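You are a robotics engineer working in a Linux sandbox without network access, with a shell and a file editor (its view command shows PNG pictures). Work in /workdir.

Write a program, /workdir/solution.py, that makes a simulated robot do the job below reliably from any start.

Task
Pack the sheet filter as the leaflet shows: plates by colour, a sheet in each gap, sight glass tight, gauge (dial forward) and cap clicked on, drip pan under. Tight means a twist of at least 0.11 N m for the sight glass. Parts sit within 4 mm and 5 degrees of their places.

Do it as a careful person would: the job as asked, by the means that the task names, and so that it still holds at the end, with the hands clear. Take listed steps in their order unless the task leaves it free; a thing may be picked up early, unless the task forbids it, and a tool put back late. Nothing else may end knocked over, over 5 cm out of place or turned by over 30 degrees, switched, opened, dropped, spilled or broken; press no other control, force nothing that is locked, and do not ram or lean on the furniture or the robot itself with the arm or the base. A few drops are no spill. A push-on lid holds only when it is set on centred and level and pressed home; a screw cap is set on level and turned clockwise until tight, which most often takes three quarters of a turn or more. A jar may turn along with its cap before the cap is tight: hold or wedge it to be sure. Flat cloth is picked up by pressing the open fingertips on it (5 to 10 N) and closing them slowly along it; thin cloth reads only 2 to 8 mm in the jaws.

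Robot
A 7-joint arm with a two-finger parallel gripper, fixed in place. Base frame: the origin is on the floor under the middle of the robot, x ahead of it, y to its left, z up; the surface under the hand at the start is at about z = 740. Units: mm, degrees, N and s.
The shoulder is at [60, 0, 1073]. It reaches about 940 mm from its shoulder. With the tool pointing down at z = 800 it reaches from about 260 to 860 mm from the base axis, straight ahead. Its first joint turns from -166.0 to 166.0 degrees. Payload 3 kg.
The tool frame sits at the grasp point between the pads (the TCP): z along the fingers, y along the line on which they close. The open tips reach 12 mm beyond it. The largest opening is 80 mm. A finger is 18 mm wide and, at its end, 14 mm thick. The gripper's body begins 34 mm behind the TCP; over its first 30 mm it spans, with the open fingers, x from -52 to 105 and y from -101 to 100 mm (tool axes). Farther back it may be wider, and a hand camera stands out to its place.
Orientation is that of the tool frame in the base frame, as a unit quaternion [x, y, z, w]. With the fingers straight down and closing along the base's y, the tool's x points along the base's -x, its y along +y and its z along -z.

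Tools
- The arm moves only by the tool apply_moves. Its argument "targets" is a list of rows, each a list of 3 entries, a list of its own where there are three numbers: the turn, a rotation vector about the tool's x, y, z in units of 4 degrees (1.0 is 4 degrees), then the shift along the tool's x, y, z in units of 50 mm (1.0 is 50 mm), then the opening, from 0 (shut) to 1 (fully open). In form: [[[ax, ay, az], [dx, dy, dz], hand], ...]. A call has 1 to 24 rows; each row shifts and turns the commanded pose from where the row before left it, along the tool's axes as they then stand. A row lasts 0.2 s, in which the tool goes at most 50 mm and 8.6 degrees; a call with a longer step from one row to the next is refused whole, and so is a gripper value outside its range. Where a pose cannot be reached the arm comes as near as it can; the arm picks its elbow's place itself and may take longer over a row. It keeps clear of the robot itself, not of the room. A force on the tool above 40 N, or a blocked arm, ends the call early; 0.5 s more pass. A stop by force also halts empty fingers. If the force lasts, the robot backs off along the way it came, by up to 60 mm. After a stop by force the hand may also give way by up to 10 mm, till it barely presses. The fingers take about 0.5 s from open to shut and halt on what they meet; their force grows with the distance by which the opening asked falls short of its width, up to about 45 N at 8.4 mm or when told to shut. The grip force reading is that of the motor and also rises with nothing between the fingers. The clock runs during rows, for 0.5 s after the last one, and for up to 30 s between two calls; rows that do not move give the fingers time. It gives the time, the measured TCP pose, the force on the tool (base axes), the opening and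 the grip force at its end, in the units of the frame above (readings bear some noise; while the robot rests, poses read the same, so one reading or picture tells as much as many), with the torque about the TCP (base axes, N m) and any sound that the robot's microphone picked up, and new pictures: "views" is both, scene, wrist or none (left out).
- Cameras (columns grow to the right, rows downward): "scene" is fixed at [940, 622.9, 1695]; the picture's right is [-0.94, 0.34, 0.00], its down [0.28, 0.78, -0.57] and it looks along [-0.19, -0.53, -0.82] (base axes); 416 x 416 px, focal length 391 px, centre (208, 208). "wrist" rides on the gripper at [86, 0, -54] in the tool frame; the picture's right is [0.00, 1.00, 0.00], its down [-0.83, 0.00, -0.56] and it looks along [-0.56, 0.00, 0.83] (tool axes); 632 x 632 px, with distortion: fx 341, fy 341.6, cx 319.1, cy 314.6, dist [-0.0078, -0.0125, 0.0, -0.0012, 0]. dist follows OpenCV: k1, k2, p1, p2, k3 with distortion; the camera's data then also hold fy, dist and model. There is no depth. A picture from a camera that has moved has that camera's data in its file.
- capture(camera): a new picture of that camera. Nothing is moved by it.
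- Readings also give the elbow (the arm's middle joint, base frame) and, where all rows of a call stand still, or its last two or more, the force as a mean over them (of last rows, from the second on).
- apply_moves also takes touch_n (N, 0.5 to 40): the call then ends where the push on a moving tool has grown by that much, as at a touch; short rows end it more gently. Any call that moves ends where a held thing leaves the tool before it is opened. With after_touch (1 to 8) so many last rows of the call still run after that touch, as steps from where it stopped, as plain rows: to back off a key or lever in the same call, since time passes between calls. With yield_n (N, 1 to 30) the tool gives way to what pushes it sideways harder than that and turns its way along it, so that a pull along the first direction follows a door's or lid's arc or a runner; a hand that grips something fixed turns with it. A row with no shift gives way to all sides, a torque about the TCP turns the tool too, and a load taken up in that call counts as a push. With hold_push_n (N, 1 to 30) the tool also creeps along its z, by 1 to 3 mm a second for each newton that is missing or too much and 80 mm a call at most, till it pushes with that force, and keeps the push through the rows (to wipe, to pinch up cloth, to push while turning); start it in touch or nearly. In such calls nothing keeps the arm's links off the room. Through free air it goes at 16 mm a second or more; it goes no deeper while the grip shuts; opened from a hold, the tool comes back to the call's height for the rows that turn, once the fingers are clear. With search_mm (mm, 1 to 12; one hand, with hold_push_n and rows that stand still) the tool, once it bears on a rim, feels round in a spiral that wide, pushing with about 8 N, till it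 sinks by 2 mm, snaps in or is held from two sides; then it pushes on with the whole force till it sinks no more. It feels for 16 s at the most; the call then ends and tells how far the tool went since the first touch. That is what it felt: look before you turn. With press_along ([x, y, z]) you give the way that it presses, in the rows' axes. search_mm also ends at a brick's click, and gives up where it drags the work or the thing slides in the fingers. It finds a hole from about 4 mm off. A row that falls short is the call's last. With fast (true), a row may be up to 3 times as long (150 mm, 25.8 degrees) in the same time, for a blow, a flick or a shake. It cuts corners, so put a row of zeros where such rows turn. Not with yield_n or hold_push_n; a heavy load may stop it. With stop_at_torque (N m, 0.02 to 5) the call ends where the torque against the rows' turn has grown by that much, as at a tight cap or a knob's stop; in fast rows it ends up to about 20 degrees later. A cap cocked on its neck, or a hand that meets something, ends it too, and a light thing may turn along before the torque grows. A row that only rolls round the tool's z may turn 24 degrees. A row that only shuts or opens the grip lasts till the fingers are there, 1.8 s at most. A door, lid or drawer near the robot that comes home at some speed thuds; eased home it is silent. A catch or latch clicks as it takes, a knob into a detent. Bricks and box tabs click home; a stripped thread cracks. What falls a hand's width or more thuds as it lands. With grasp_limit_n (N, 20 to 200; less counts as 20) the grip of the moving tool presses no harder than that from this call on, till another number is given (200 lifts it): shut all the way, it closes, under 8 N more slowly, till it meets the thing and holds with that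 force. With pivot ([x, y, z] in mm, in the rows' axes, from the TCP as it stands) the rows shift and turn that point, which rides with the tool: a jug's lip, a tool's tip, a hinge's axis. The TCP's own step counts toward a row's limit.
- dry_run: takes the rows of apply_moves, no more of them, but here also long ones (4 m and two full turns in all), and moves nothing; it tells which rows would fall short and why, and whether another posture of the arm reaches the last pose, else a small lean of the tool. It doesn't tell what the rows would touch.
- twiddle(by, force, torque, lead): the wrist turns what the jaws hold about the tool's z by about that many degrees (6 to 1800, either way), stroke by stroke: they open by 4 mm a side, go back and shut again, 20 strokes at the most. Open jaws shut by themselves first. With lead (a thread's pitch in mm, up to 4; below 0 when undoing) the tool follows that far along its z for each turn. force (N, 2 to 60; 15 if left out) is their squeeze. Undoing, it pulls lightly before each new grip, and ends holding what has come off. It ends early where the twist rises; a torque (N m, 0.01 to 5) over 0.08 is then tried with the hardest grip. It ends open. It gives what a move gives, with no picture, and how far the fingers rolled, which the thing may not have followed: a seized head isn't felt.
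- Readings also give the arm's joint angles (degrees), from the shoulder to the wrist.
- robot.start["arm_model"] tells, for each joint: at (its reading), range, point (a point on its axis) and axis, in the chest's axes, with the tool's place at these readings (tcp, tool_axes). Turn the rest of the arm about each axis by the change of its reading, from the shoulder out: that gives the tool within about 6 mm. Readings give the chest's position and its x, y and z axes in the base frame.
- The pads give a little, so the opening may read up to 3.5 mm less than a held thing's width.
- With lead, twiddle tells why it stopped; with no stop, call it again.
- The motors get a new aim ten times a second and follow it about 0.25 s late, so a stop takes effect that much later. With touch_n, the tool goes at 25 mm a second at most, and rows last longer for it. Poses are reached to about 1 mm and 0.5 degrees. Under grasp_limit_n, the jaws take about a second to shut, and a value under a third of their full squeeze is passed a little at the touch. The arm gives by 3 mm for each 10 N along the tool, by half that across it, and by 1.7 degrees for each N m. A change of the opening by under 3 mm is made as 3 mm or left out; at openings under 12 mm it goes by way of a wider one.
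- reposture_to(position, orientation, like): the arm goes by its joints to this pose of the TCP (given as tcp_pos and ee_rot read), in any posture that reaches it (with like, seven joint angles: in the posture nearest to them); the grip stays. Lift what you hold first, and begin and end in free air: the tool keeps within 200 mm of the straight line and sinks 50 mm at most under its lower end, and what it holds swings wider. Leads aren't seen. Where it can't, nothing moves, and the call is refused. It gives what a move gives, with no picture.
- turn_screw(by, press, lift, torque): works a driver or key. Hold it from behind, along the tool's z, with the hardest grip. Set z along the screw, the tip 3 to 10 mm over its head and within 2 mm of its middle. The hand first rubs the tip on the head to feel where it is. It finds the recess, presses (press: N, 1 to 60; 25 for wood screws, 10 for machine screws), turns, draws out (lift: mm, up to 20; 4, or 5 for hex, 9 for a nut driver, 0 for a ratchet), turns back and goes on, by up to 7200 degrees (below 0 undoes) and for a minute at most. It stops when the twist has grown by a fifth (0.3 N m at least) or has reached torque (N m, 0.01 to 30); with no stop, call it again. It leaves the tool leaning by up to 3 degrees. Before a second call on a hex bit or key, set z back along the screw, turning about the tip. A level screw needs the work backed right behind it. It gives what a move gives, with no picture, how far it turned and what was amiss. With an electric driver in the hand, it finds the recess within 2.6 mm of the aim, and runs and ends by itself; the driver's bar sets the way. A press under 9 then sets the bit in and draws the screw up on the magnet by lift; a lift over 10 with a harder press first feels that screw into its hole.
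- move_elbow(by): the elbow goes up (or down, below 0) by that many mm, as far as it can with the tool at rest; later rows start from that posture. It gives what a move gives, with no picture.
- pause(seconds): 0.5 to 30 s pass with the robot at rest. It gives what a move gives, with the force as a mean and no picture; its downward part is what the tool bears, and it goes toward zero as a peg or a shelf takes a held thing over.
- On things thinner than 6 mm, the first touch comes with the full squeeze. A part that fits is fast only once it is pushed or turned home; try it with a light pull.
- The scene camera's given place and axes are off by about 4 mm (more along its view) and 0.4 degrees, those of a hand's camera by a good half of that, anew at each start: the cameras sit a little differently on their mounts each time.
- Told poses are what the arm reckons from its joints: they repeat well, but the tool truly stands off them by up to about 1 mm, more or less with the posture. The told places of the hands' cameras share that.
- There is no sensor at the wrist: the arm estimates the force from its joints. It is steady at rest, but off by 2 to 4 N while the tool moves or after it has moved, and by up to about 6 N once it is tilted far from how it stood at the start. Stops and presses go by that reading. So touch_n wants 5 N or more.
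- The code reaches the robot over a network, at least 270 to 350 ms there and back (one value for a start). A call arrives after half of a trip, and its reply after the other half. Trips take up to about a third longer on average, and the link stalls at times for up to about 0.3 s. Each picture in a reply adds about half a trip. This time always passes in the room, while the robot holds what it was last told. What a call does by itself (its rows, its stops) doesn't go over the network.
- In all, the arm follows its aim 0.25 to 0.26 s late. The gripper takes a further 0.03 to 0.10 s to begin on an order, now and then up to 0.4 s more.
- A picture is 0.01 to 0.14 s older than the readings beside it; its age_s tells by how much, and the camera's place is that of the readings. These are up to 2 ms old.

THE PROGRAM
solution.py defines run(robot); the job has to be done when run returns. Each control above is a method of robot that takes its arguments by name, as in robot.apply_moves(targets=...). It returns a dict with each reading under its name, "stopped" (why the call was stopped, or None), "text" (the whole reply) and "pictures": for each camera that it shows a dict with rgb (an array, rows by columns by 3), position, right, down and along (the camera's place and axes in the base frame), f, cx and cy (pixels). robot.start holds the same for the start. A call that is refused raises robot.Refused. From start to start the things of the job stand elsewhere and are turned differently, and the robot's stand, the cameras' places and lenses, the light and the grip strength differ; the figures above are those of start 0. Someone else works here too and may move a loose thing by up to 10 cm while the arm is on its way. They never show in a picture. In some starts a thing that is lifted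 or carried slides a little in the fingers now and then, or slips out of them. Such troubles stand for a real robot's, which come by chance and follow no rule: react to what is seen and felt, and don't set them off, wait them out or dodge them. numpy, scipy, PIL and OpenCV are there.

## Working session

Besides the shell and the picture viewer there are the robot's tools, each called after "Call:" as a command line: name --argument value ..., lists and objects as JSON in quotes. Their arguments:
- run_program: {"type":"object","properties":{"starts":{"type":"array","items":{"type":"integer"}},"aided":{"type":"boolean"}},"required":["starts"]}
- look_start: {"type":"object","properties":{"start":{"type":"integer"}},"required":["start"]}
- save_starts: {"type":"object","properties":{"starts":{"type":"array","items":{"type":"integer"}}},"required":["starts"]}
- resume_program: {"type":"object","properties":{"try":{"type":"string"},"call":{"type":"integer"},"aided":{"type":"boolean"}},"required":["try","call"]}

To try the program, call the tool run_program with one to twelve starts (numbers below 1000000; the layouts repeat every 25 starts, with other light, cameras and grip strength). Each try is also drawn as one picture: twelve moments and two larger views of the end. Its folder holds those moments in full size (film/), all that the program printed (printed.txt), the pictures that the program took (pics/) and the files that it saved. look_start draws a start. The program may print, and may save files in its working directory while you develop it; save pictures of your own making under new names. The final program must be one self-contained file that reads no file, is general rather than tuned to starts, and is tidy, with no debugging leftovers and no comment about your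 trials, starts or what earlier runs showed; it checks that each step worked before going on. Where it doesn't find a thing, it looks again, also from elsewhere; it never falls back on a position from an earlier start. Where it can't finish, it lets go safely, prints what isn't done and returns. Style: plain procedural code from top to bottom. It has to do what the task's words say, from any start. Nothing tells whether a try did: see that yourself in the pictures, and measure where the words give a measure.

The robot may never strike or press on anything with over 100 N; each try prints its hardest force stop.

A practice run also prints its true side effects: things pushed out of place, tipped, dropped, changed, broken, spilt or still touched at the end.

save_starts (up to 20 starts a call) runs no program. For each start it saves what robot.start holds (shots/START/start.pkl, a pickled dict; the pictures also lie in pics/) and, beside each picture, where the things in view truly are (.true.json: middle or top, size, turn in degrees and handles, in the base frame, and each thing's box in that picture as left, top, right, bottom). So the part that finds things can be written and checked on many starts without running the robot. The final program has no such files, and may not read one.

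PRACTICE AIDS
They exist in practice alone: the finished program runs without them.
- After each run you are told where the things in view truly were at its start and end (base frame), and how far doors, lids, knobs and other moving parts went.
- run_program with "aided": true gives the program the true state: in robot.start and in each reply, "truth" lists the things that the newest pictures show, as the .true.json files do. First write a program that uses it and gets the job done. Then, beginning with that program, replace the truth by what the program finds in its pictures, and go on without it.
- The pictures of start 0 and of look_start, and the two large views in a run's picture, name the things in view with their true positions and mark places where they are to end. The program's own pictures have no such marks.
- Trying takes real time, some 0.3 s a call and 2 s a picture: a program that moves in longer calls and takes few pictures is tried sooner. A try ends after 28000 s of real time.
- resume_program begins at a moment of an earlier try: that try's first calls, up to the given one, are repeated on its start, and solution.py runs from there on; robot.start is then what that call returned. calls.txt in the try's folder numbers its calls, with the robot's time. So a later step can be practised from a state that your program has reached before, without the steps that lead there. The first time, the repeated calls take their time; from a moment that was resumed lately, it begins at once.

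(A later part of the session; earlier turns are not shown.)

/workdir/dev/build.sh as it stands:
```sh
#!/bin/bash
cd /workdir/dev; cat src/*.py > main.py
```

```bash
cd /workdir/dev; cat src/j_*.py src/k_*.py
```

```text
# ---------------------------------------------------------------- taking and placing

def confirm(job, name, views, play, least):
    """Whether the pictures show a thing about where it is thought to be. If so, its pose is brought up to date."""
    shape, T = job["things"][name]
    seen, share = refine(views, shape, T, others_than(job, name), play, (10, 7, 4, 3, 2))
    note(job, f"confirm{len(views)} {name} moved {np.round(apart(seen, T), 1)} colour {colour_share(views, shape, seen, others_than(job, name)):.2f}", share, seen)
    keep(job, "confirm", views[-1], name, seen, T)
    if share > least:
        job["things"][name] = shape, seen
    return share > least


def locate(job, name):
    """Looks at a thing from two sides. If it isn't where it was, searches for it."""
    shape, T = job["things"][name]
    centre = middle_of(job, name)
    set_opening(job, 80)
    distances = 3 * shape["radius"] * np.array([1, 1.25, 1.6]) + 60 * (shape["radius"] < 70)
    views = look_round(job, centre, distances, (-45, 45), name=name)
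    if not confirm(job, name, views, shape["play"], 0.5):
        find(job, name, shape, views + [look_at(job, centre, (330, 400), pitch=80)], centre, 150)


def close_in(job, name, grip):
    """Brings the open fingers round a thing, after a last look at it from close by. Gives the thing's pose."""
    shape, T = job["things"][name]
    set_opening(job, grip["opening"])
    travel(job, drawn_back(T @ grip["pose"]))
    if not confirm(job, name, [take_picture(job)], (3, 3, 0, 0, 0, 3), 0.4):
        raise Trouble(f"the {name} is not where it was")
    seen = job["things"][name][1]
    slide(job, drawn_back(seen @ grip["pose"], 30))
    if feel_to(job, seen @ grip["pose"]) > 2.5:
        raise Trouble(f"something is in the fingers' way to the {name}")
    return seen


def take_hold(job, name, grip):
    T = close_in(job, name, grip)
    set_opening(job, 0)
    if not has_hold(job, grip["thickness"]):
        set_opening(job, grip["opening"])
        raise Trouble(f"the fingers missed the {name}")
    job["held"] = dict(name=name, shape=job["things"].pop(name)[0], pose=inverse(grip["pose"]),
                       thickness=grip["thickness"], origin=T)


def check_hold(job):
    if not has_hold(job, job["held"]["thickness"]):
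        raise Trouble(f"the {job['held']['name']} slipped out of the fingers")


def carrying(job, goal, height=0):
    """The tool pose that brings the held thing to a pose, or to a height above it."""
    return raised(goal @ inverse(job["held"]["pose"]), height)


def fit_in_hand(view, shape, expected, others):
    """The pose of a held thing, which may have slid and turned between the pads, and how well it fits."""
    tool, best = view["tool"], (-np.inf, 0, expected)
    down = unit(-tool[2, :3] * (1, 0, 1))
    for sunk, angle in [(0, 0)] + [(sunk, angle) for sunk in range(0, 25, 3) for angle in (0, -5, 5, -11, 11)]:
        guess = tool @ pose(sunk * down, turn(Y, angle)) @ inverse(tool) @ expected
        T, share = refine([view], shape, guess, others, (1.5, 0.3, 1.5, 0.3, 2, 0.3), (14, 8, 5, 3, 2), tool[:3, :3])
        merit = share - 0.003 * sum(apart(T, expected))
        if merit > best[0]:
            best = merit, share, T
        if best[0] > 0.9:
            break
    return best[1:]


def look_in_hand(job):
    """Sees how the thing sits between the fingers, in case it has slid."""
    check_hold(job)
    view, held = take_picture(job), job["held"]
    share, T = fit_in_hand(view, held["shape"], view["tool"] @ held["pose"], list(job["things"].values()))
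    change = inverse(view["tool"]) @ T @ inverse(held["pose"])
    log(job, f"in hand {held['name']} {share:.2f} {change[:3, 3].round(1)} {rotation_vector(change[:3, :3]).round(1)}")
    keep(job, "hand", view, held["name"], T, view["tool"] @ held["pose"])
    if share > 0.3:
        held["pose"] = inverse(view["tool"]) @ T


def release(job):
    """Opens the fingers a little and draws the hand back."""
    held, job["held"] = job["held"], None
    job["things"][held["name"]] = held["shape"], tool_pose(job) @ held["pose"]
    set_opening(job, held["thickness"] + held["shape"]["release"])
    slide(job, drawn_back(job["aim"]), 15)


def set_down(job, goal, nudges=((0, 0),), slack=4.0):
    """Lowers the held thing to a pose. If it meets something on the way, lifts it and tries again a little aside."""
    for x, y in nudges:
        look_in_hand(job)
        aim, lift = goal @ flat(x, y, 0), job["held"]["shape"]["lift"]
        slide(job, carrying(job, aim, lift))
        slide(job, carrying(job, aim, lift - 22))
        left = feel_to(job, carrying(job, aim, -1.5))
        check_hold(job)
        log(job, f"set down left {left:.1f}")
        if left < slack:
            return
        slide(job, carrying(job, aim, lift))
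    raise Trouble(f"the {job['held']['name']} doesn't go down")


def let_go(job):
    """Frees the hand after trouble. A thing that is still held is put back where it came from."""
    held = job["held"]
    if held and has_hold(job, held["thickness"]):
        try:
            slide(job, raised(job["aim"], 25))
            travel(job, carrying(job, held["origin"], held["shape"]["lift"]))
            set_down(job, held["origin"], ((0, 0), (1, 0), (-1, 0)))
        except Trouble:
            feel_to(job, raised(job["aim"], TABLE + 15 - job["aim"][2, 3]))
    if held:
        release(job)
    else:
        slide(job, drawn_back(job["aim"], 30), 15)


def move(job, name, take, place, target, finish=set_down):
    """Takes a thing, carries it to a pose unless it sits there already, and fits it there."""
    there = misplacement(job, name, target)[0] < 8
    take_hold(job, name, take)
    held = job["held"]
    held.update(pose=inverse(place["pose"]), origin=held["origin"] @ take["pose"] @ inverse(place["pose"]))
    if not there or apart(held["origin"], target)[1] > 8:
        slide(job, raised(job["aim"], held["shape"]["lift"]), 20)
        check_hold(job)
        travel(job, carrying(job, target, held["shape"]["lift"]))
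    finish(job, target)
    release(job)


def drag(job, name, grip, shift):
    """Presses the fingers on a thing and draws it, with whatever lies on it, along the table."""
    names, tool = on_top_of(job, name), job["things"][name][1] @ grip["pose"]
    log(job, f"room: drag {names} {(inverse(on_filter(job, 0, 0, 0))[:3, :3] @ shift).round()} lean {grip['lean']}")
    set_opening(job, grip["opening"])
    travel(job, drawn_back(tool))
    slide(job, raised(tool, 14))
    if feel_to(job, raised(tool, 3)) > 4:
        raise Trouble(f"something is in the fingers' way to the {name}")
    push = dict(hold_push_n=8, press_along=(-tool[2, :3]).tolist())
    send(job, rest_rows(job, 6), **push)
    start = job["aim"] = tool_pose(job)
    slide(job, pose(shift) @ start, 4, **push)
    job["aim"] = tool_pose(job)
    job["things"] = shifted(job, names, (job["aim"] - start)[:3, 3] * (1, 1, 0))["things"]
    slide(job, raised(job["aim"], 6))
    slide(job, drawn_back(job["aim"], 45))


def set_aside(job, name):
    locate(job, name)
    square_up(job, name)
    shape, T = job["things"][name]
    here = rate_grips(job, name, T, shape["grips"])
    cost, *way = min(((*link(here, rate_grips(job, name, stand, shape["grips"], need=2)), stand)
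                      for stand in free_stands(job, name)), key=lambda way: way[0], default=[np.inf])
    log(job, f"room: aside {name} {cost:.0f}")
    if np.isinf(cost):
        raise Trouble(f"the {name} can't be set aside")
    move(job, name, *way)


def make_room(job, name, goal):
    """Makes a thing easier to take: draws it, or its holder, along the table, or sets a part beside it aside."""
    base = next((base for base in job["things"] if name in on_top_of(job, base)[1:]), name)
    wanted = rate_grips(job, name, goal, job["things"][name][0]["grips"], True)
    options = [(ease_of(shifted(job, on_top_of(job, base), shift), name, wanted), drag, base, grip, shift)
               for grip, shift in plan_drags(job, base)]
    for other in [other for other in job["left"][-3:] if other != name and other in job["things"]]:
        without = job | dict(things={key: thing for key, thing in job["things"].items() if key != other})
        options.append((0.7 * ease_of(without, name, wanted), set_aside, other))
    ease, action, *details = max(options, key=lambda option: option[0], default=(0, None))
    if ease <= ease_of(job, name, wanted):
        raise Trouble(f"there is no way to hold the {name}")
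    action(job, *details)


def misplacement(job, name, goal):
    """How far a thing's middle is from its place, and by what angle it is turned; round things may face any way."""
    shape, T = job["things"][name]
    angle = angle_between(T[:3, 2], goal[:3, 2]) if shape is GLASS or shape is CAP else apart(T, goal)[1]
    return np.linalg.norm(middle_of(job, name) - carry(goal, shape["middle"])), angle


def in_place(job, name, goal):
    distance, angle = misplacement(job, name, goal)
    log(job, f"off {distance:.1f} {angle:.1f}")
    return distance < 3.2 and angle < 4


def bring(job, name, goal, finish, most_lean=180):
    """Gets a thing to its place, beginning anew from wherever it is seen after anything goes wrong."""
    reason = f"the {name} is not seen in its place"
    for _ in range(10):
        fitted = finish in (slot_in, set_down)
        try:
            cost, take, place, target = plan_move(job, name, goal, most_lean)
            if np.isinf(cost):
                make_room(job, name, goal)
            elif target is not goal:
                move(job, name, take, place, target)
            else:
                move(job, name, take, place, goal, finish)
                fitted = True
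                if confirm(job, name, [take_picture(job)], (0.6, 0.6, 0.6, 0.6, 0.6, 2), 0.4) and in_place(job, name, goal):
                    job["things"][name] = job["things"][name][0], goal
                    return
        except Trouble as trouble:
            log(job, "TROUBLE", trouble)
            reason = str(trouble)
            let_go(job)
        locate(job, name)
        if fitted and in_place(job, name, goal):
            return
    raise Trouble(reason)


# ---------------------------------------------------------------- the steps

def slot_in(job, goal):
    set_down(job, goal, ((0, 0), (0.9, 0), (-0.9, 0), (0, 2), (0, -2)))


def press(job, rows, force, **options):
    """Pushes the held thing straight down with a steady force."""
    send(job, rest_rows(job, rows), hold_push_n=force, press_along=(-job["aim"][2, :3]).tolist(), **options)
    job["aim"] = tool_pose(job)
    check_hold(job)
    return "snap" in str(job["reply"].get("heard"))


def height_over(job, goal):
    return (tool_pose(job) @ job["held"]["pose"])[2, 3] - goal[2, 3]


def line_up(job, goal):
    """Brings the held thing just over its seat, unless it sits there already."""
    look_in_hand(job)
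    if height_over(job, goal) > 10:
        slide(job, carrying(job, goal, job["held"]["shape"]["lift"]))
        slide(job, carrying(job, goal, 16), 15)


def click_on(job, goal):
    """Presses the held thing home till it clicks, or till it holds against a light pull."""
    for x, y in NUDGES:
        line_up(job, goal @ flat(x, y, 0))
        if press(job, 20, 28, search_mm=4):
            return
        log(job, f"no snap at {height_over(job, goal):.1f}")
        if height_over(job, goal) < 7:
            clicked = press(job, 10, 30)
            press(job, 8, 1)
            if clicked or slide(job, raised(job["aim"], 8), 4, touch_n=6) and height_over(job, goal) < 2.5:
                return
        slide(job, raised(job["aim"], 30), 15)
    raise Trouble(f"the {job['held']['name']} doesn't click on")


def screw_on(job, goal):
    """Sets the sight glass on its stud and turns it clockwise till it is down and tight."""
    for x, y in NUDGES:
        line_up(job, goal @ flat(x, y, 0))
        feel_to(job, raised(job["aim"], min(0, 4 - height_over(job, goal))), 7)
        log(job, f"glass touches at {height_over(job, goal):.1f}")
        if height_over(job, goal) > 8:
            press(job, 12, 9, search_mm=4)
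        if height_over(job, goal) < 8:
            break
        slide(job, raised(job["aim"], 30), 15)
    else:
        raise Trouble("the sight glass doesn't go onto its stud")
    stops = 0
    for _ in range(6):
        job["reply"] = job["robot"].twiddle(by=720, force=20, torque=0.25, lead=1.6)
        job["aim"], job["hand"] = tool_pose(job), width(job) / 80
        stops = stops + 1 if "torque" in str(job["reply"]["stopped"]) else 0
        if stops == 2:
            return
    raise Trouble("the sight glass doesn't come tight")


def plan_stroke(job, travelled):
    """The grip, or the press of the fingers, that takes the pan furthest along its way under the filter."""
    start, best = job["things"]["drip pan"][1], (-np.inf, None, None)
    stops = np.linspace(travelled, PAN_HOME, int(abs(PAN_HOME - travelled) / 3) + 2)
    poses = np.array([start] + [on_filter(job, 0, y, 1.5) for y in stops])
    choice = PAN["grips"] + PAN_PUSHES + pad_grips(job, "drip pan")
    for opening in {grip["opening"] for grip in choice}:
        grips = [grip for grip in choice if grip["opening"] == opening]
        tools = poses @ np.array([grip["pose"] for grip in grips])[:, None]
        along = rate_paths(job, np.concatenate([drawn_back(tools[:, :1]), tools], 1), opening, ("drip pan",), 2)[:, 2:]
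        for grip, costs in zip(grips, along):
            count = np.isfinite(costs).sum()
            merit = (count + 5 * (count == len(stops))) / (100 + costs[count - 1] + 2 * grip["cost"])
            if count > 1 and merit > best[0]:
                best = merit, grip, stops[count - 1]
    if best[1] is None:
        raise Trouble("there is no room to move the drip pan on")
    return best[1:]


def clear_entry(job):
    """Draws aside any holder that stands where the pan has to go in."""
    outline = np.vstack([carry(on_filter(job, 0, y, 0), PAN["at"]) for y in (PAN_ENTRY, PAN_ENTRY + 50)])
    for name, (shape, T) in list(job["things"].items()):
        if "holder" in shape and distance_to([(shape, T)], outline).min() < 5:
            ways = [(distance_to([(shape, pose(shift) @ T)], outline).min(), grip, shift)
                    for grip, shift in plan_drags(job, name)]
            gap, *way = max(ways, key=lambda way: way[0], default=[0])
            if gap < 3:
                raise Trouble(f"the {name} is in the drip pan's way")
            drag(job, name, *way)


def fetch_pan(job):
    clear_entry(job)
    bring(job, "drip pan", on_filter(job, 0, PAN_ENTRY, 0), set_down)


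def fittings_bar_pan(job):
    """Whether the gauge and the sight glass, once they are on, would keep the arm from fetching the pan."""
    fitted = {name: (shape, on_filter(job, *PLACES[name]))
              for name, shape in (("gauge", GAUGE), ("sight glass", GLASS), ("cap", CAP))}
    later = job | dict(things=job["things"] | fitted)
    ends = job["things"]["drip pan"][1], on_filter(job, 0, PAN_ENTRY, 0)
    return np.isinf(link(*[rate_grips(later, "drip pan", T, PAN["grips"], need=3) for T in ends])[0])


def slide_pan_under(job):
    """Sets the pan down in front of the filter and moves it in, changing the hold as often as the room demands."""
    name, home, reason = "drip pan", on_filter(job, 0, PAN_HOME, 0), "the drip pan doesn't go under"
    locate(job, name)
    for _ in range(20):
        if in_place(job, name, home):
            return
        local = inverse(on_filter(job, 0, 0, 0)) @ job["things"][name][1]
        if abs(local[0, 3]) > 15 or abs(yaw_of(local)) > 10 or local[1, 3] > 0:
            fetch_pan(job)
            continue
        try:
            grip, end = plan_stroke(job, local[1, 3])
            log(job, f"stroke {local[1, 3]:.0f} to {end:.0f} grip {grip['pose'][:3, 3].round()} lean {grip['lean']} o{grip['opening']}")
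            if grip["thickness"]:
                take_hold(job, name, grip)
                slide(job, carrying(job, on_filter(job, 0, local[1, 3], 1.5)), 5)
                feel_to(job, carrying(job, on_filter(job, 0, end, 1.5)))
                slide(job, raised(job["aim"], -1.5))
                release(job)
            elif grip["opening"] == 6:
                drag(job, name, grip, (on_filter(job, 0, end, 0) - job["things"][name][1])[:3, 3] * (1, 1, 0))
            else:
                close_in(job, name, grip)
                feel_to(job, on_filter(job, 0, end + PUSH_GAP, 0) @ grip["pose"])
                job["things"][name] = PAN, tool_pose(job) @ inverse(grip["pose"]) @ flat(0, -PUSH_GAP, 0)
                slide(job, drawn_back(pose(-5 * home[:3, 1]) @ job["aim"]), 15)
            if confirm(job, name, [take_picture(job)], (4, 4, 0, 0, 0, 3), 0.45):
                continue
        except Trouble as trouble:
            log(job, "TROUBLE", trouble)
            reason = str(trouble)
            if job["held"]:
                release(job)
            let_go(job)
        locate(job, name)
    raise Trouble(reason)


def fit_part(job, name):
    """One step of the leaflet."""
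    goal = on_filter(job, *PLACES[name])
    if name in PLATES + SHEETS:
        bring(job, name, goal, slot_in)
    elif name == "gauge":
        if fittings_bar_pan(job):
            locate(job, "drip pan")
            fetch_pan(job)
        locate(job, name)
        bring(job, name, goal, click_on)
    elif name == "sight glass":
        locate(job, name)
        bring(job, name, goal, screw_on, most_lean=0)
    elif name == "cap":
        job["things"].setdefault(name, (CAP, job["things"]["board"][1] @ flat(0, 70, 7)))
        locate(job, name)
        bring(job, name, goal, click_on)
    else:
        slide_pan_under(job)


def run(robot):
    start = robot.start
    job = dict(robot=robot, reply=start, arm=make_arm(start), things={}, homes={}, floor=TABLE + 265, held=None,
               hand=1.0, correction=np.eye(4), left=list(PLACES))
    rest = job["aim"] = tool_pose(job)
    job["mount"] = inverse(rest) @ make_view(start["pictures"]["wrist"])["told"]
    try:
        survey(job)
        while job["left"]:
            fit_part(job, job["left"][0])
            job["left"].pop(0)
        print("The filter is packed.")
    except (Trouble, robot.Refused) as trouble:
        print(f"Stopped: {trouble}. Not done: {', '.join(job['left'])}.")
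    try:
        if job["held"]:
            let_go(job)
        travel(job, raised(rest, 60))
    except (Trouble, robot.Refused) as trouble:
        print(f"The hand stays where it is: {trouble}.")
```

```bash
cd /workdir/dev; cat src/f_*.py src/g_*.py src/h_*.py src/z_dev.py; cat wrap.py ed.py; cat kin.sh
```

```text
# ---------------------------------------------------------------- fitting models to pictures

def sample(image, pixels):
    spots = pixels.reshape(len(pixels), -1, 2).astype(np.float32)
    values = [cv2.remap(image, spots[k:k + 30000], None, cv2.INTER_LINEAR, borderMode=cv2.BORDER_REPLICATE)
              for k in range(0, len(spots), 30000)]
    return np.concatenate(values).reshape(pixels.shape[:-1] + image.shape[2:])


def hidden(shape, T, points, eye):
    """Which points the thing hides from the eye."""
    points, eye = carry(inverse(T), points), carry(inverse(T), eye)
    covered = np.zeros(len(points), bool)
    sight = unit(points - eye)
    near = np.flatnonzero(np.linalg.norm(np.cross(shape["middle"] - eye, sight), axis=1) < shape["radius"])
    for faces in shape["faces"] if len(near) else ():
        here = points[near] @ faces[:, :3].T + faces[:, 3] + 0.3
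        there = faces[:, :3] @ eye + faces[:, 3] + 0.3
        share = here / (here - there + 1e-12)
        enters = np.where(here > there, share, 0).max(1)
        leaves = np.where(here < there, share, 1).min(1)
        covered[near] |= np.maximum(enters, 0) < np.minimum(leaves, 1)
    return covered


def in_sight(view, points, things):
    pixels = project(view, points)
    seen = ((pixels > 5) & (pixels < view["size"] - 6)).all(1) & (carry(inverse(view["eye"]), points)[:, 2] > 15)
    for shape, T in [*view["blind"], *things]:
        seen[seen] = ~hidden(shape, T, points[seen], view["eye"][:3, 3])
    return seen


def outline(view, shape, T, others):
    """Points and directions of the thing's edges that the picture should show."""
    sight = unit(carry(inverse(T), view["eye"][:3, 3]) - shape["at"])
    f1, f2 = (sight * shape["n1"]).sum(1), (sight * shape["n2"]).sum(1)
    sharp = (shape["n1"] * shape["n2"]).sum(1) < 0.9
    picked = np.flatnonzero((f1 * f2 < 0) | (sharp & (np.minimum(f1, f2) > 0.12)))
    picked = picked[in_sight(view, carry(T, shape["at"][picked]), [(shape, T), *others])]
    return carry(T, shape["at"][picked]), shape["along"][picked] @ T[:3, :3].T


def find_edges(view, points, along, reach):
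    """For each point: the way to the nearest edge in pixels, its weight, and pixels gained per mm of shift."""
    pixels = project(view, points)
    tangent = unit(project(view, points + along) - pixels)
    normal = tangent[:, ::-1] * (1, -1)
    steps = np.arange(-reach - 1.5, reach + 1.51, 0.5)
    line = pixels[:, None] + steps[:, None] * normal[:, None]
    profile = sum(sample(view["image"], line + s * tangent[:, None]) for s in (-1.5, 0, 1.5)) / 3
    slope = np.linalg.norm(profile[:, 2:] - profile[:, :-2], axis=2)
    left, middle, right, steps = slope[:, :-2], slope[:, 1:-1], slope[:, 2:], steps[2:-2]
    merit = np.where((middle >= left) & (middle > right), np.sqrt(middle) * np.exp(-(steps / reach) ** 2), 0)
    best = np.arange(len(pixels)), merit.argmax(1)
    a, b, c = left[best], middle[best], right[best]
    offset = steps[best[1]] + 0.25 * np.clip((a - c) / np.minimum(a - 2 * b + c, -1e-6), -2, 2)
    weight = np.where(merit[best] > 0, np.clip((b - 2.5) / 10, 0, 1), 0)
    gain = np.stack([((project(view, points + 0.1 * e) - pixels) * normal).sum(1) * 10 for e in np.eye(3)], 1)
    return offset, weight, gain


def refine(views, shape, T, others, play, reaches=(6, 4, 3, 2, 2), axes=np.eye(3), camera_play=(0,) * 6):
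    """Fits a pose to the pictures. Gives it, and the share of its edges that were found in place.

    play tells how far the thing may shift along and turn about the given axes, camera_play the same
    for the camera on its mount."""
    scale = np.r_[play, camera_play] * np.tile(np.repeat([1, np.pi / 180], 3), 2)
    total, share = np.zeros(12), 0.0
    for reach in reaches:
        middle, rows = carry(T, shape["middle"]), []
        for view in views:
            points, along = outline(view, shape, T, others)
            if len(points):
                offset, weight, gain = find_edges(view, points, along, reach)
                eye = view["eye"]
                rows.append(np.c_[gain @ axes, np.cross(points - middle, gain) @ axes, -gain @ eye[:3, :3],
                                  -np.cross(points - eye[:3, 3], gain) @ eye[:3, :3], offset, weight])
        if sum(map(len, rows)) < 12:
            return T, 0.0
        rows = np.vstack(rows)
        rates, offset, weight, step = rows[:, :12] * scale, rows[:, 12], rows[:, 13], np.zeros(12)
        for _ in range(5):
            trust = weight / (1 + ((offset - rates @ step) / (0.3 * reach)) ** 2)
            step = np.linalg.solve(rates.T * trust @ rates + 4 * np.eye(12), rates.T * trust @ offset - 4 * total)
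        share = (weight * (np.abs(offset - rates @ step) < 1.2)).mean()
        total, step = total + step, step * scale
        swing = Rotation.from_rotvec(axes @ step[3:6]).as_matrix()
        T = pose(middle + axes @ step[:3], swing) @ pose(-middle) @ T
        for view in views:
            view["eye"] = view["eye"] @ pose(step[6:9], Rotation.from_rotvec(step[9:]).as_matrix())
    return T, share


# ---------------------------------------------------------------- searching pictures

def ramp(values, low, high):
    return np.clip((values - low) / (high - low), 0, 1)


def colour_maps(image):
    """How much each pixel looks like each colour. Hues and brightness are counted from those of the table's wood."""
    r, g, b = np.moveaxis(np.log(image + 3), 2, 0)
    wood = (np.abs(g - r + 0.35) < 0.25) & (np.abs(b - g + 0.35) < 0.27) & (r > 4.1)
    wood[len(image) * 2 // 3:] = False
    green, blue, light = [tone - (np.median(tone[wood]) if wood.mean() > 0.05 else usual)
                          for tone, usual in ((g - r, -0.28), (b - g, -0.33), (g, 4.9))]
    maps = dict(green=ramp(green, 0.26, 0.38) * ramp(blue, 0.42, 0.3),
                red=ramp(green, -0.03, -0.18) * ramp(blue - green, 0.25, 0.4),
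                blue=ramp(blue, 0.36, 0.48) * ramp(green, 0.25, 0.4),
                grey=ramp(green + blue, 0.1, 0.28) * ramp(green, 0.45, 0.33) * ramp(light, -1.2, -0.7)
                * ramp(blue, -0.06, 0.04),
                yellow=ramp(green - blue, 0.15, 0.35) * ramp(light, -0.1, 0.2),
                brass=ramp(green - blue, 0.12, 0.35),
                pale=ramp(green, -0.02, 0.07) * ramp(green - blue, 0.0, 0.1) * ramp(light, -0.4, -0.1),
                brown=ramp(green, 0.0, -0.15) * ramp(light, -0.2, -0.6))
    maps["wood"] = 1 - np.maximum.reduce([maps[c] for c in ("green", "blue", "grey", "pale")])
    maps["white"] = maps["grey"] * ramp(light, -0.45, -0.1)
    maps["black"] = (ramp(light - 0.45 * maps["grey"], -0.55, -0.9)
                     * (1 - np.maximum.reduce([maps[c] for c in ("green", "red", "blue")])))
    return np.array([maps[colour] for colour in COLOURS], np.float32)


def edge_maps(image):
    """For twelve directions, how clearly an edge runs that way at or near each pixel."""
    dy, dx = np.gradient(image, axis=(0, 1))
    c, s = (dx * dx - dy * dy).sum(2), (2 * dx * dy).sum(2)
    square = np.hypot(c, s) + 1e-6
    strength = ramp(np.sqrt(square), 2.5, 9)
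    agreement = [-(c * np.cos(t) + s * np.sin(t)) / square for t in np.arange(12) * np.pi / 6]
    return np.array([cv2.blur(cv2.dilate(np.float32(strength * ramp(a, 0.6, 0.93)), np.ones((3, 3))), (3, 3))
                     for a in agreement])


def prepare(view, things):
    """Adds to a view what a search needs: its maps, and which pixels show neither the hand nor a known thing."""
    if "colours" not in view:
        view.update(colours=colour_maps(view["image"]), edges=edge_maps(view["image"]))
    free = view["free"] = np.zeros((view["size"],) * 2, np.uint8)
    free[1:-1, 1:-1] = 1
    for shape, T in [*view["blind"], *things]:
        for _, corners in shape["solids"]:
            pixels = project(view, carry(T, np.vstack(corners[:, None] + corners) / 2))
            cv2.fillConvexPoly(free, cv2.convexHull(pixels.astype(np.int32)), 0)


def read_maps(view, maps, layer, pixels, counted):
    """The mean of the maps' values at the counted pixels that are free, and the share of them that is free."""
    column, row = np.moveaxis(np.clip(pixels + 0.5, 0, view["size"] - 1).astype(int), -1, 0)
    free = counted & (view["free"][row, column] > 0)
    return (view[maps][layer, row, column] * free).sum(1) / (free.sum(1) + 0.1), free.sum(1) / (counted.sum(1) + 0.1)


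def agreed(values, weights):
    """A mean over views that is high only if none of them speaks against it, and enough of them show the thing."""
    total = np.sum(weights, 0)
    mean = np.exp((np.log(np.add(values, 0.1)) * weights).sum(0) / (total + 1e-6)) - 0.1
    return mean * ramp(total / min(len(weights), 2), 0.1, 0.7)


def rate_poses(views, shape, axes, places, rough=False):
    """How well colours and edges in the pictures agree with the thing, turned by axes, at each of the places."""
    values, weights = [], []
    picked = np.linspace(0, len(shape["spots"]) - 1, 40 if rough else 150).astype(int)
    spots, normals = shape["spots"][picked] @ axes.T, shape["normals"][picked] @ axes.T
    colours = shape["colours"][picked]
    beside = colours == COLOURS.index("wood")
    at, along, n1, n2 = [shape[key][:700] @ axes.T for key in ("at", "along", "n1", "n2")]
    for view in views:
        sight = unit(view["eye"][:3, 3] - places - axes @ shape["middle"])
        pixels, facing = project(view, places[:, None] + spots), sight @ normals.T > 0.15
        value, weight = read_maps(view, "colours", colours, pixels, facing & ~beside)
        if beside.any():
            bare, share = read_maps(view, "colours", colours, pixels, facing & beside)
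            value *= 1 - (1 - bare) * ramp(share, 0, 0.3)
        if not rough:
            f1, f2 = sight @ n1.T, sight @ n2.T
            shown = (f1 * f2 < 0) | (((n1 * n2).sum(1) < 0.9) & (np.minimum(f1, f2) > 0.12))
            some = np.flatnonzero(shown.mean(0) > 0.15)[:90]
            pixels = project(view, places[:, None] + at[some])
            run = project(view, places[:, None] + at[some] + along[some]) - pixels
            layer = np.round(np.arctan2(run[..., 1], run[..., 0]) * 12 / np.pi).astype(int) % 12
            value *= 0.3 + 0.7 * read_maps(view, "edges", layer, pixels, shown[:, some])[0]
        values.append(value)
        weights.append(weight)
    return agreed(values, weights)


def colour_share(views, shape, T, others):
    """How much of the thing's surface in sight has the right colour."""
    points, normals, values, weights = carry(T, shape["spots"]), shape["normals"] @ T[:3, :3].T, [], []
    own = shape["colours"] != COLOURS.index("wood")
    for view in views:
        if "colours" not in view:
            prepare(view, [])
        facing = (unit(view["eye"][:3, 3] - points) * normals).sum(1) > 0.15
        facing &= ~hidden(shape, T, points, view["eye"][:3, 3])
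        seen = facing & in_sight(view, points, others)
        column, row = np.round(project(view, points[seen])).astype(int).T
        values.append(view["colours"][shape["colours"][seen], row, column].sum() / (seen.sum() + 0.1))
        weights.append((seen & own).sum() / ((facing & own).sum() + 0.1))
    return agreed(values, weights)


def propose(views, shape, centre, reach, others, count):
    """The likeliest poses of a thing that lies in one of its rests, turned any way, within reach of a point."""
    for view in views:
        prepare(view, [(other, T) for other, T in others if "holder" not in other])
    step = np.clip(shape["radius"] / 14, 5, 14)
    grid = np.mgrid[-reach:reach:step, -reach:reach:step, :1].reshape(3, -1).T
    grid = grid[np.linalg.norm(grid, axis=1) < reach] + (centre[0], centre[1], TABLE)
    probes = np.mgrid[-1:2, -1:2, :1].reshape(3, -1).T * shape["radius"] * 0.3
    found = []
    for rest, span in shape["rests"]:
        middle = carry(rest, shape["middle"])
        pixels = [project(view, grid[:, None] + middle[2] * Z + probes) for view in views]
        tint = agreed(*zip(*[read_maps(view, "colours", shape["colours"][0], at, np.ones(at.shape[:2], bool))
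                             for view, at in zip(views, pixels)]))
        likely = grid[np.argsort(-tint)[:min(2500, (tint > 0.05).sum())]]
        for yaw in np.arange(0, span, np.degrees(1.5 * step / shape["radius"])) if len(likely) else ():
            T = flat(0, 0, 0, yaw) @ pose(-middle * (1, 1, 0)) @ rest
            places = likely[np.argsort(-rate_poses(views, shape, T[:3, :3], likely + T[:3, 3], rough=True))[:120]]
            rating = rate_poses(views, shape, T[:3, :3], places + T[:3, 3])
            found += [(rating[k], pose(places[k]) @ T) for k in np.argsort(-rating)[:count]]
    kept = []
    for rating, T in sorted(found, key=lambda pair: -pair[0]):
        marks = carry(T, shape["at"][:12])
        if len(kept) < count and all(np.linalg.norm(marks - other, axis=1).max() > 2.5 * step for _, other in kept):
            kept.append((T, marks))
    return [T for T, _ in kept]


def fit(views, shape, T, others, play=None):
    """Refines a pose. Gives how well the thing then fits the pictures, and the pose."""
    reaches = (10, 7, 4, 3, 2) if shape["radius"] > 120 else (7, 5, 3, 2, 2)
    T, share = refine(views, shape, T, others, play or shape["play"], reaches)
    return share * colour_share(views, shape, T, others), T


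def search(views, shape, centre, reach, others, count=10):
    """How well the thing fits the pictures at the best of its likely poses, and that pose."""
    found = [fit(views, shape, T, others) for T in propose(views, shape, centre, reach, others, count)]
    step = np.clip(shape["radius"] / 16, 2.5, 9)
    for hops in ([s * shape["pitch"] * X for s in (-1, 1) if "pitch" in shape], step * np.array(ways_round(60))):
        rating, T = max(found, key=lambda pair: pair[0], default=(0.0, None))
        found += [fit(views, shape, pose(flat(0, 0, 0, yaw_of(T))[:3, :3] @ hop) @ T, others)
                  for hop in hops if rating > 0.1]
    return max(found, key=lambda pair: pair[0], default=(0.0, None))


# ---------------------------------------------------------------- finding the things

def others_than(job, *names):
    return [thing for name, thing in job["things"].items() if name not in names]


def middle_of(job, name):
    shape, T = job["things"][name]
    return carry(T, shape["middle"])


def on_filter(job, x, y, z, yaw=0):
    return job["things"]["filter"][1] @ flat(x, y, z, yaw)


def facing_front(job, T):
    """Of the two poses that a thing which looks the same from both ends may have, the one that faces as the filter."""
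    return T @ flat(0, 0, 0, 180 * (angle_between(T[:3, 0], on_filter(job, 0, 0, 0)[:3, 0]) > 90))


def look_round(job, target, distances, bearings, pitch=65, name=None):
    return [look_at(job, target, distances, bearing, pitch, name) for bearing in bearings]


def calibrate(job, views, T, reaches):
    """Fits the filter's pose together with the hand camera's seat on its mount."""
    T, _ = refine(views, FILTER, T, others_than(job, "filter"), FILTER["play"], reaches,
                  camera_play=(3, 3, 5, 0.4, 0.4, 0.4))
    job["correction"] = inverse(views[0]["told"]) @ views[0]["eye"]
    job["things"]["filter"] = FILTER, T


def find_filter(job):
    """Sweeps the table from high up, then looks at the filter from three sides. Gives all the pictures."""
    views, foot = [], job["arm"]["point"][0] * (1, 1, 0) + TABLE * Z
    for bearings in ((30, 0, -30), (-60, 60), (90, -90), (45, 15, -15, -45)):
        views += [look_at(job, foot + 600 * turn(Z, bearing)[:, 0], (500, 560), pitch=68) for bearing in bearings]
        rating, T = search(views, FILTER, foot + 400 * X, 750, [])
        if rating < 0.12:
            continue
        views += look_round(job, carry(T, 80 * Z), (330, 380, 430), (0, -75, 75))
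        calibrate(job, views, search(views[-3:], FILTER, T[:3, 3], 60, [])[1], (12, 8, 6, 4, 3, 2, 2))
        rating, T = max((fit(views[-3:], FILTER, on_filter(job, 0, 0, 0, yaw), []) for yaw in (0, 180)),
                        key=lambda pair: pair[0])
        note(job, "filter", rating, T)
        if rating > 0.3:
            calibrate(job, views, T, (4, 3, 2, 2))
            return views
    raise Trouble("the filter is not to be seen")


def find(job, name, shape, views, centre, reach):
    """Searches the pictures for a thing. If it isn't in them, looks again from elsewhere and searches more widely."""
    others, close = others_than(job, name), (230, 280, 350, 430, 480)
    rating, T = search(views, shape, centre, reach, others)
    for attempt in range(3):
        note(job, name, rating, T)
        if rating > 0.33:
            break
        if attempt == 0:
            fresh = look_round(job, centre if rating < 0.15 else carry(T, shape["middle"]), close, (-60, 0, 60), 75)
        else:
            reach += 150
            fresh = [view for way in ways_round(120) for view in look_round(
                job, centre + 0.4 * reach * turn(Z, 60 * attempt) @ way, close[2:], (-30, 30))]
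        rating, T = max([(rating, T), search(fresh, shape, centre, reach, others, 16)], key=lambda pair: pair[0])
    if rating < 0.25:
        job["things"].pop(name, None)
        raise Trouble(f"the {name} is not to be seen")
    job["things"][name] = shape, T


def find_row(job, row, names, views, centre):
    """Finds a holder with its flat things."""
    find(job, names[0], row, views, centre, 450)
    T = job["things"][names[0]][1]
    for name, (shape, place) in zip(names, row["parts"]):
        job["things"][name] = shape, facing_front(job, T @ place)


def survey(job):
    """Finds the filter, what stands round it and the parts. The hand stays high until the tall things are known."""
    views = find_filter(job)
    inlet_side, outlet_side = on_filter(job, -250, 0, 40)[:3, 3], on_filter(job, 320, 0, 0)[:3, 3]
    views += look_round(job, inlet_side, (430, 480), (0,)) + look_round(job, outlet_side, (450, 500), (0, -50, 50))
    find(job, "leaflet", LEAFLET, views[-7:], middle_of(job, "filter"), 550)
    find_row(job, PLATE_ROW, ["plate holder"] + PLATES, views[-7:], inlet_side)
    find_row(job, SHEET_ROW, ["sheet holder"] + SHEETS, views[-7:], inlet_side)
    find(job, "drip pan", PAN, views[-7:], outlet_side, 450)
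    find(job, "stave rack", RACK, views[-3:], outlet_side, 380)
    job["floor"] = TABLE + 100

    views = views[-7:] + [look_at(job, on_filter(job, x, 0, 110)[:3, 3], (200, 240, 290), bearing, pitch)
                          for x, bearing, pitch in ((60, 60, 45), (0, 0, 80), (-60, -60, 45))]
    calibrate(job, views, on_filter(job, 0, 0, 0), (4, 3, 2, 2))
    note(job, "filter", *fit(views, FILTER, on_filter(job, 0, 0, 0), others_than(job, "filter")))
    views = views[4:7] + look_round(job, outlet_side, (280, 330, 380), (-60, 0, 60), 70)
    for name, shape in (("gauge", GAUGE), ("sight glass", GLASS), ("board", BOARD)):
        find(job, name, shape, views, outlet_side, 230)
    job["things"]["board"] = BOARD, facing_front(job, job["things"]["board"][1])
    rating, T = search(views, CAP, outlet_side, 230, others_than(job))
    note(job, "cap", rating, T)
    if rating > 0.2:
        job["things"]["cap"] = CAP, T
    job["floor"] = TABLE


def note(job, name, rating, T):  # DEV
    if T is not None:
        F = job["things"]["filter"][1] if "filter" in job["things"] and name != "filter" else np.eye(4)
        L = inverse(F) @ T
        log(job, f"{name} {rating:.2f} {L[:3, 3].round(1)} yaw {yaw_of(L):.1f} tilt {angle_between(L[:3, 2], Z):.1f}")
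    else:
        log(job, name + " none")


def log(job, *text):
    print(*text, file=job["robot"].txt, flush=True)


def keep(job, tag, view, name, *poses):
    import pickle
    with open("kept.pkl", "ab") as f:
        pickle.dump((tag, job["robot"].n, name, poses, {k: v[1] for k, v in job["things"].items()}), f)
"""dev wrapper: cached surveys, resuming"""
import sys,os,glob,pickle,time; sys.path.insert(0,'/workdir/dev')
import main
from rec import Rec,read
real=main.survey; real_fit=main.fit_part
def go(robot,seed=True,resume=None,first=None,extra=None):
    t=time.time(); rec=Rec(robot)
    def survey(job):
        s=os.getcwd().split('start')[-1].split('_')[0]; f=f'/workdir/dev/surveys/{s}.pkl'
        if resume:
            import ov,kv
            path='/workdir/runs/'+resume[0]; th=[k for k in kv.kept(path) if k[1]<=resume[1]][-1][4]
            job['correction']=pickle.load(open(path+'/survey.pkl','rb'))[1]; job['things']={k:(ov.SH[k],T) for k,T in th.items()}; job['floor']=740
            job['reply']=[r for n,k,r in read(path) if not isinstance(r,str) and 'joint angles' in r and r['t']<=robot.start['t']][-1]
            job['aim']=main.tool_pose(job); job['hand']=main.width(job)/80
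        elif seed and os.path.exists(f):
            import ov
            th,job['correction']=pickle.load(open(f,'rb')); job['things']={k:(ov.SH[k],T) for k,T in th.items()}; job['floor']=740
        else: real(job)
        for g in ([] if resume else [f])+['survey.pkl']: pickle.dump(({k:v[1] for k,v in job['things'].items()},job['correction']),open(g,'wb'))
        if extra: extra(job)
    state=dict(on=first is None)
    def fit_part(job,name):
        state['on']|=name==first
        if state['on']: real_fit(job,name)
    if resume:
        rec.start=read('/workdir/runs/'+resume[0])[0][2]; rec.f=open('log.pkl','wb'); pickle.dump(('start',{},rec.start),rec.f)
    main.survey=survey; main.fit_part=fit_part
    main.run(rec); print(round(time.time()-t))
p='/workdir/dev/src/'
import glob
def sub(a,b):
    hits=[f for f in glob.glob(p+'*.py') if a in open(f).read()]; assert len(hits)==1,(a,hits)
    s=open(hits[0]).read(); assert s.count(a)==1,(a,s.count(a)); open(hits[0],'w').write(s.replace(a,b))
def func(name,new):
    """replace a whole top-level function"""
    import re
    for f in glob.glob(p+'*.py'):
        s=open(f).read(); m=re.search(r'^def '+name+r'\(.*?(?=\n\n\n|\n\n# ---|\Z)',s,re.S|re.M)
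        if m: open(f,'w').write(s[:m.start()]+new.strip('\n')+('\n' if m.end()==len(s) else '')+s[m.end():]); return
    raise KeyError(name)
#!/bin/bash
cd /workdir; dev/build.sh; OMP_NUM_THREADS=1 OPENBLAS_NUM_THREADS=1 python3 dev/kin.py "$@" | sed -E 's/Stopped: .*Not done.*\./STOP/; s/there is //g; s/sight //g; s/TROUBLE/T/g'
```

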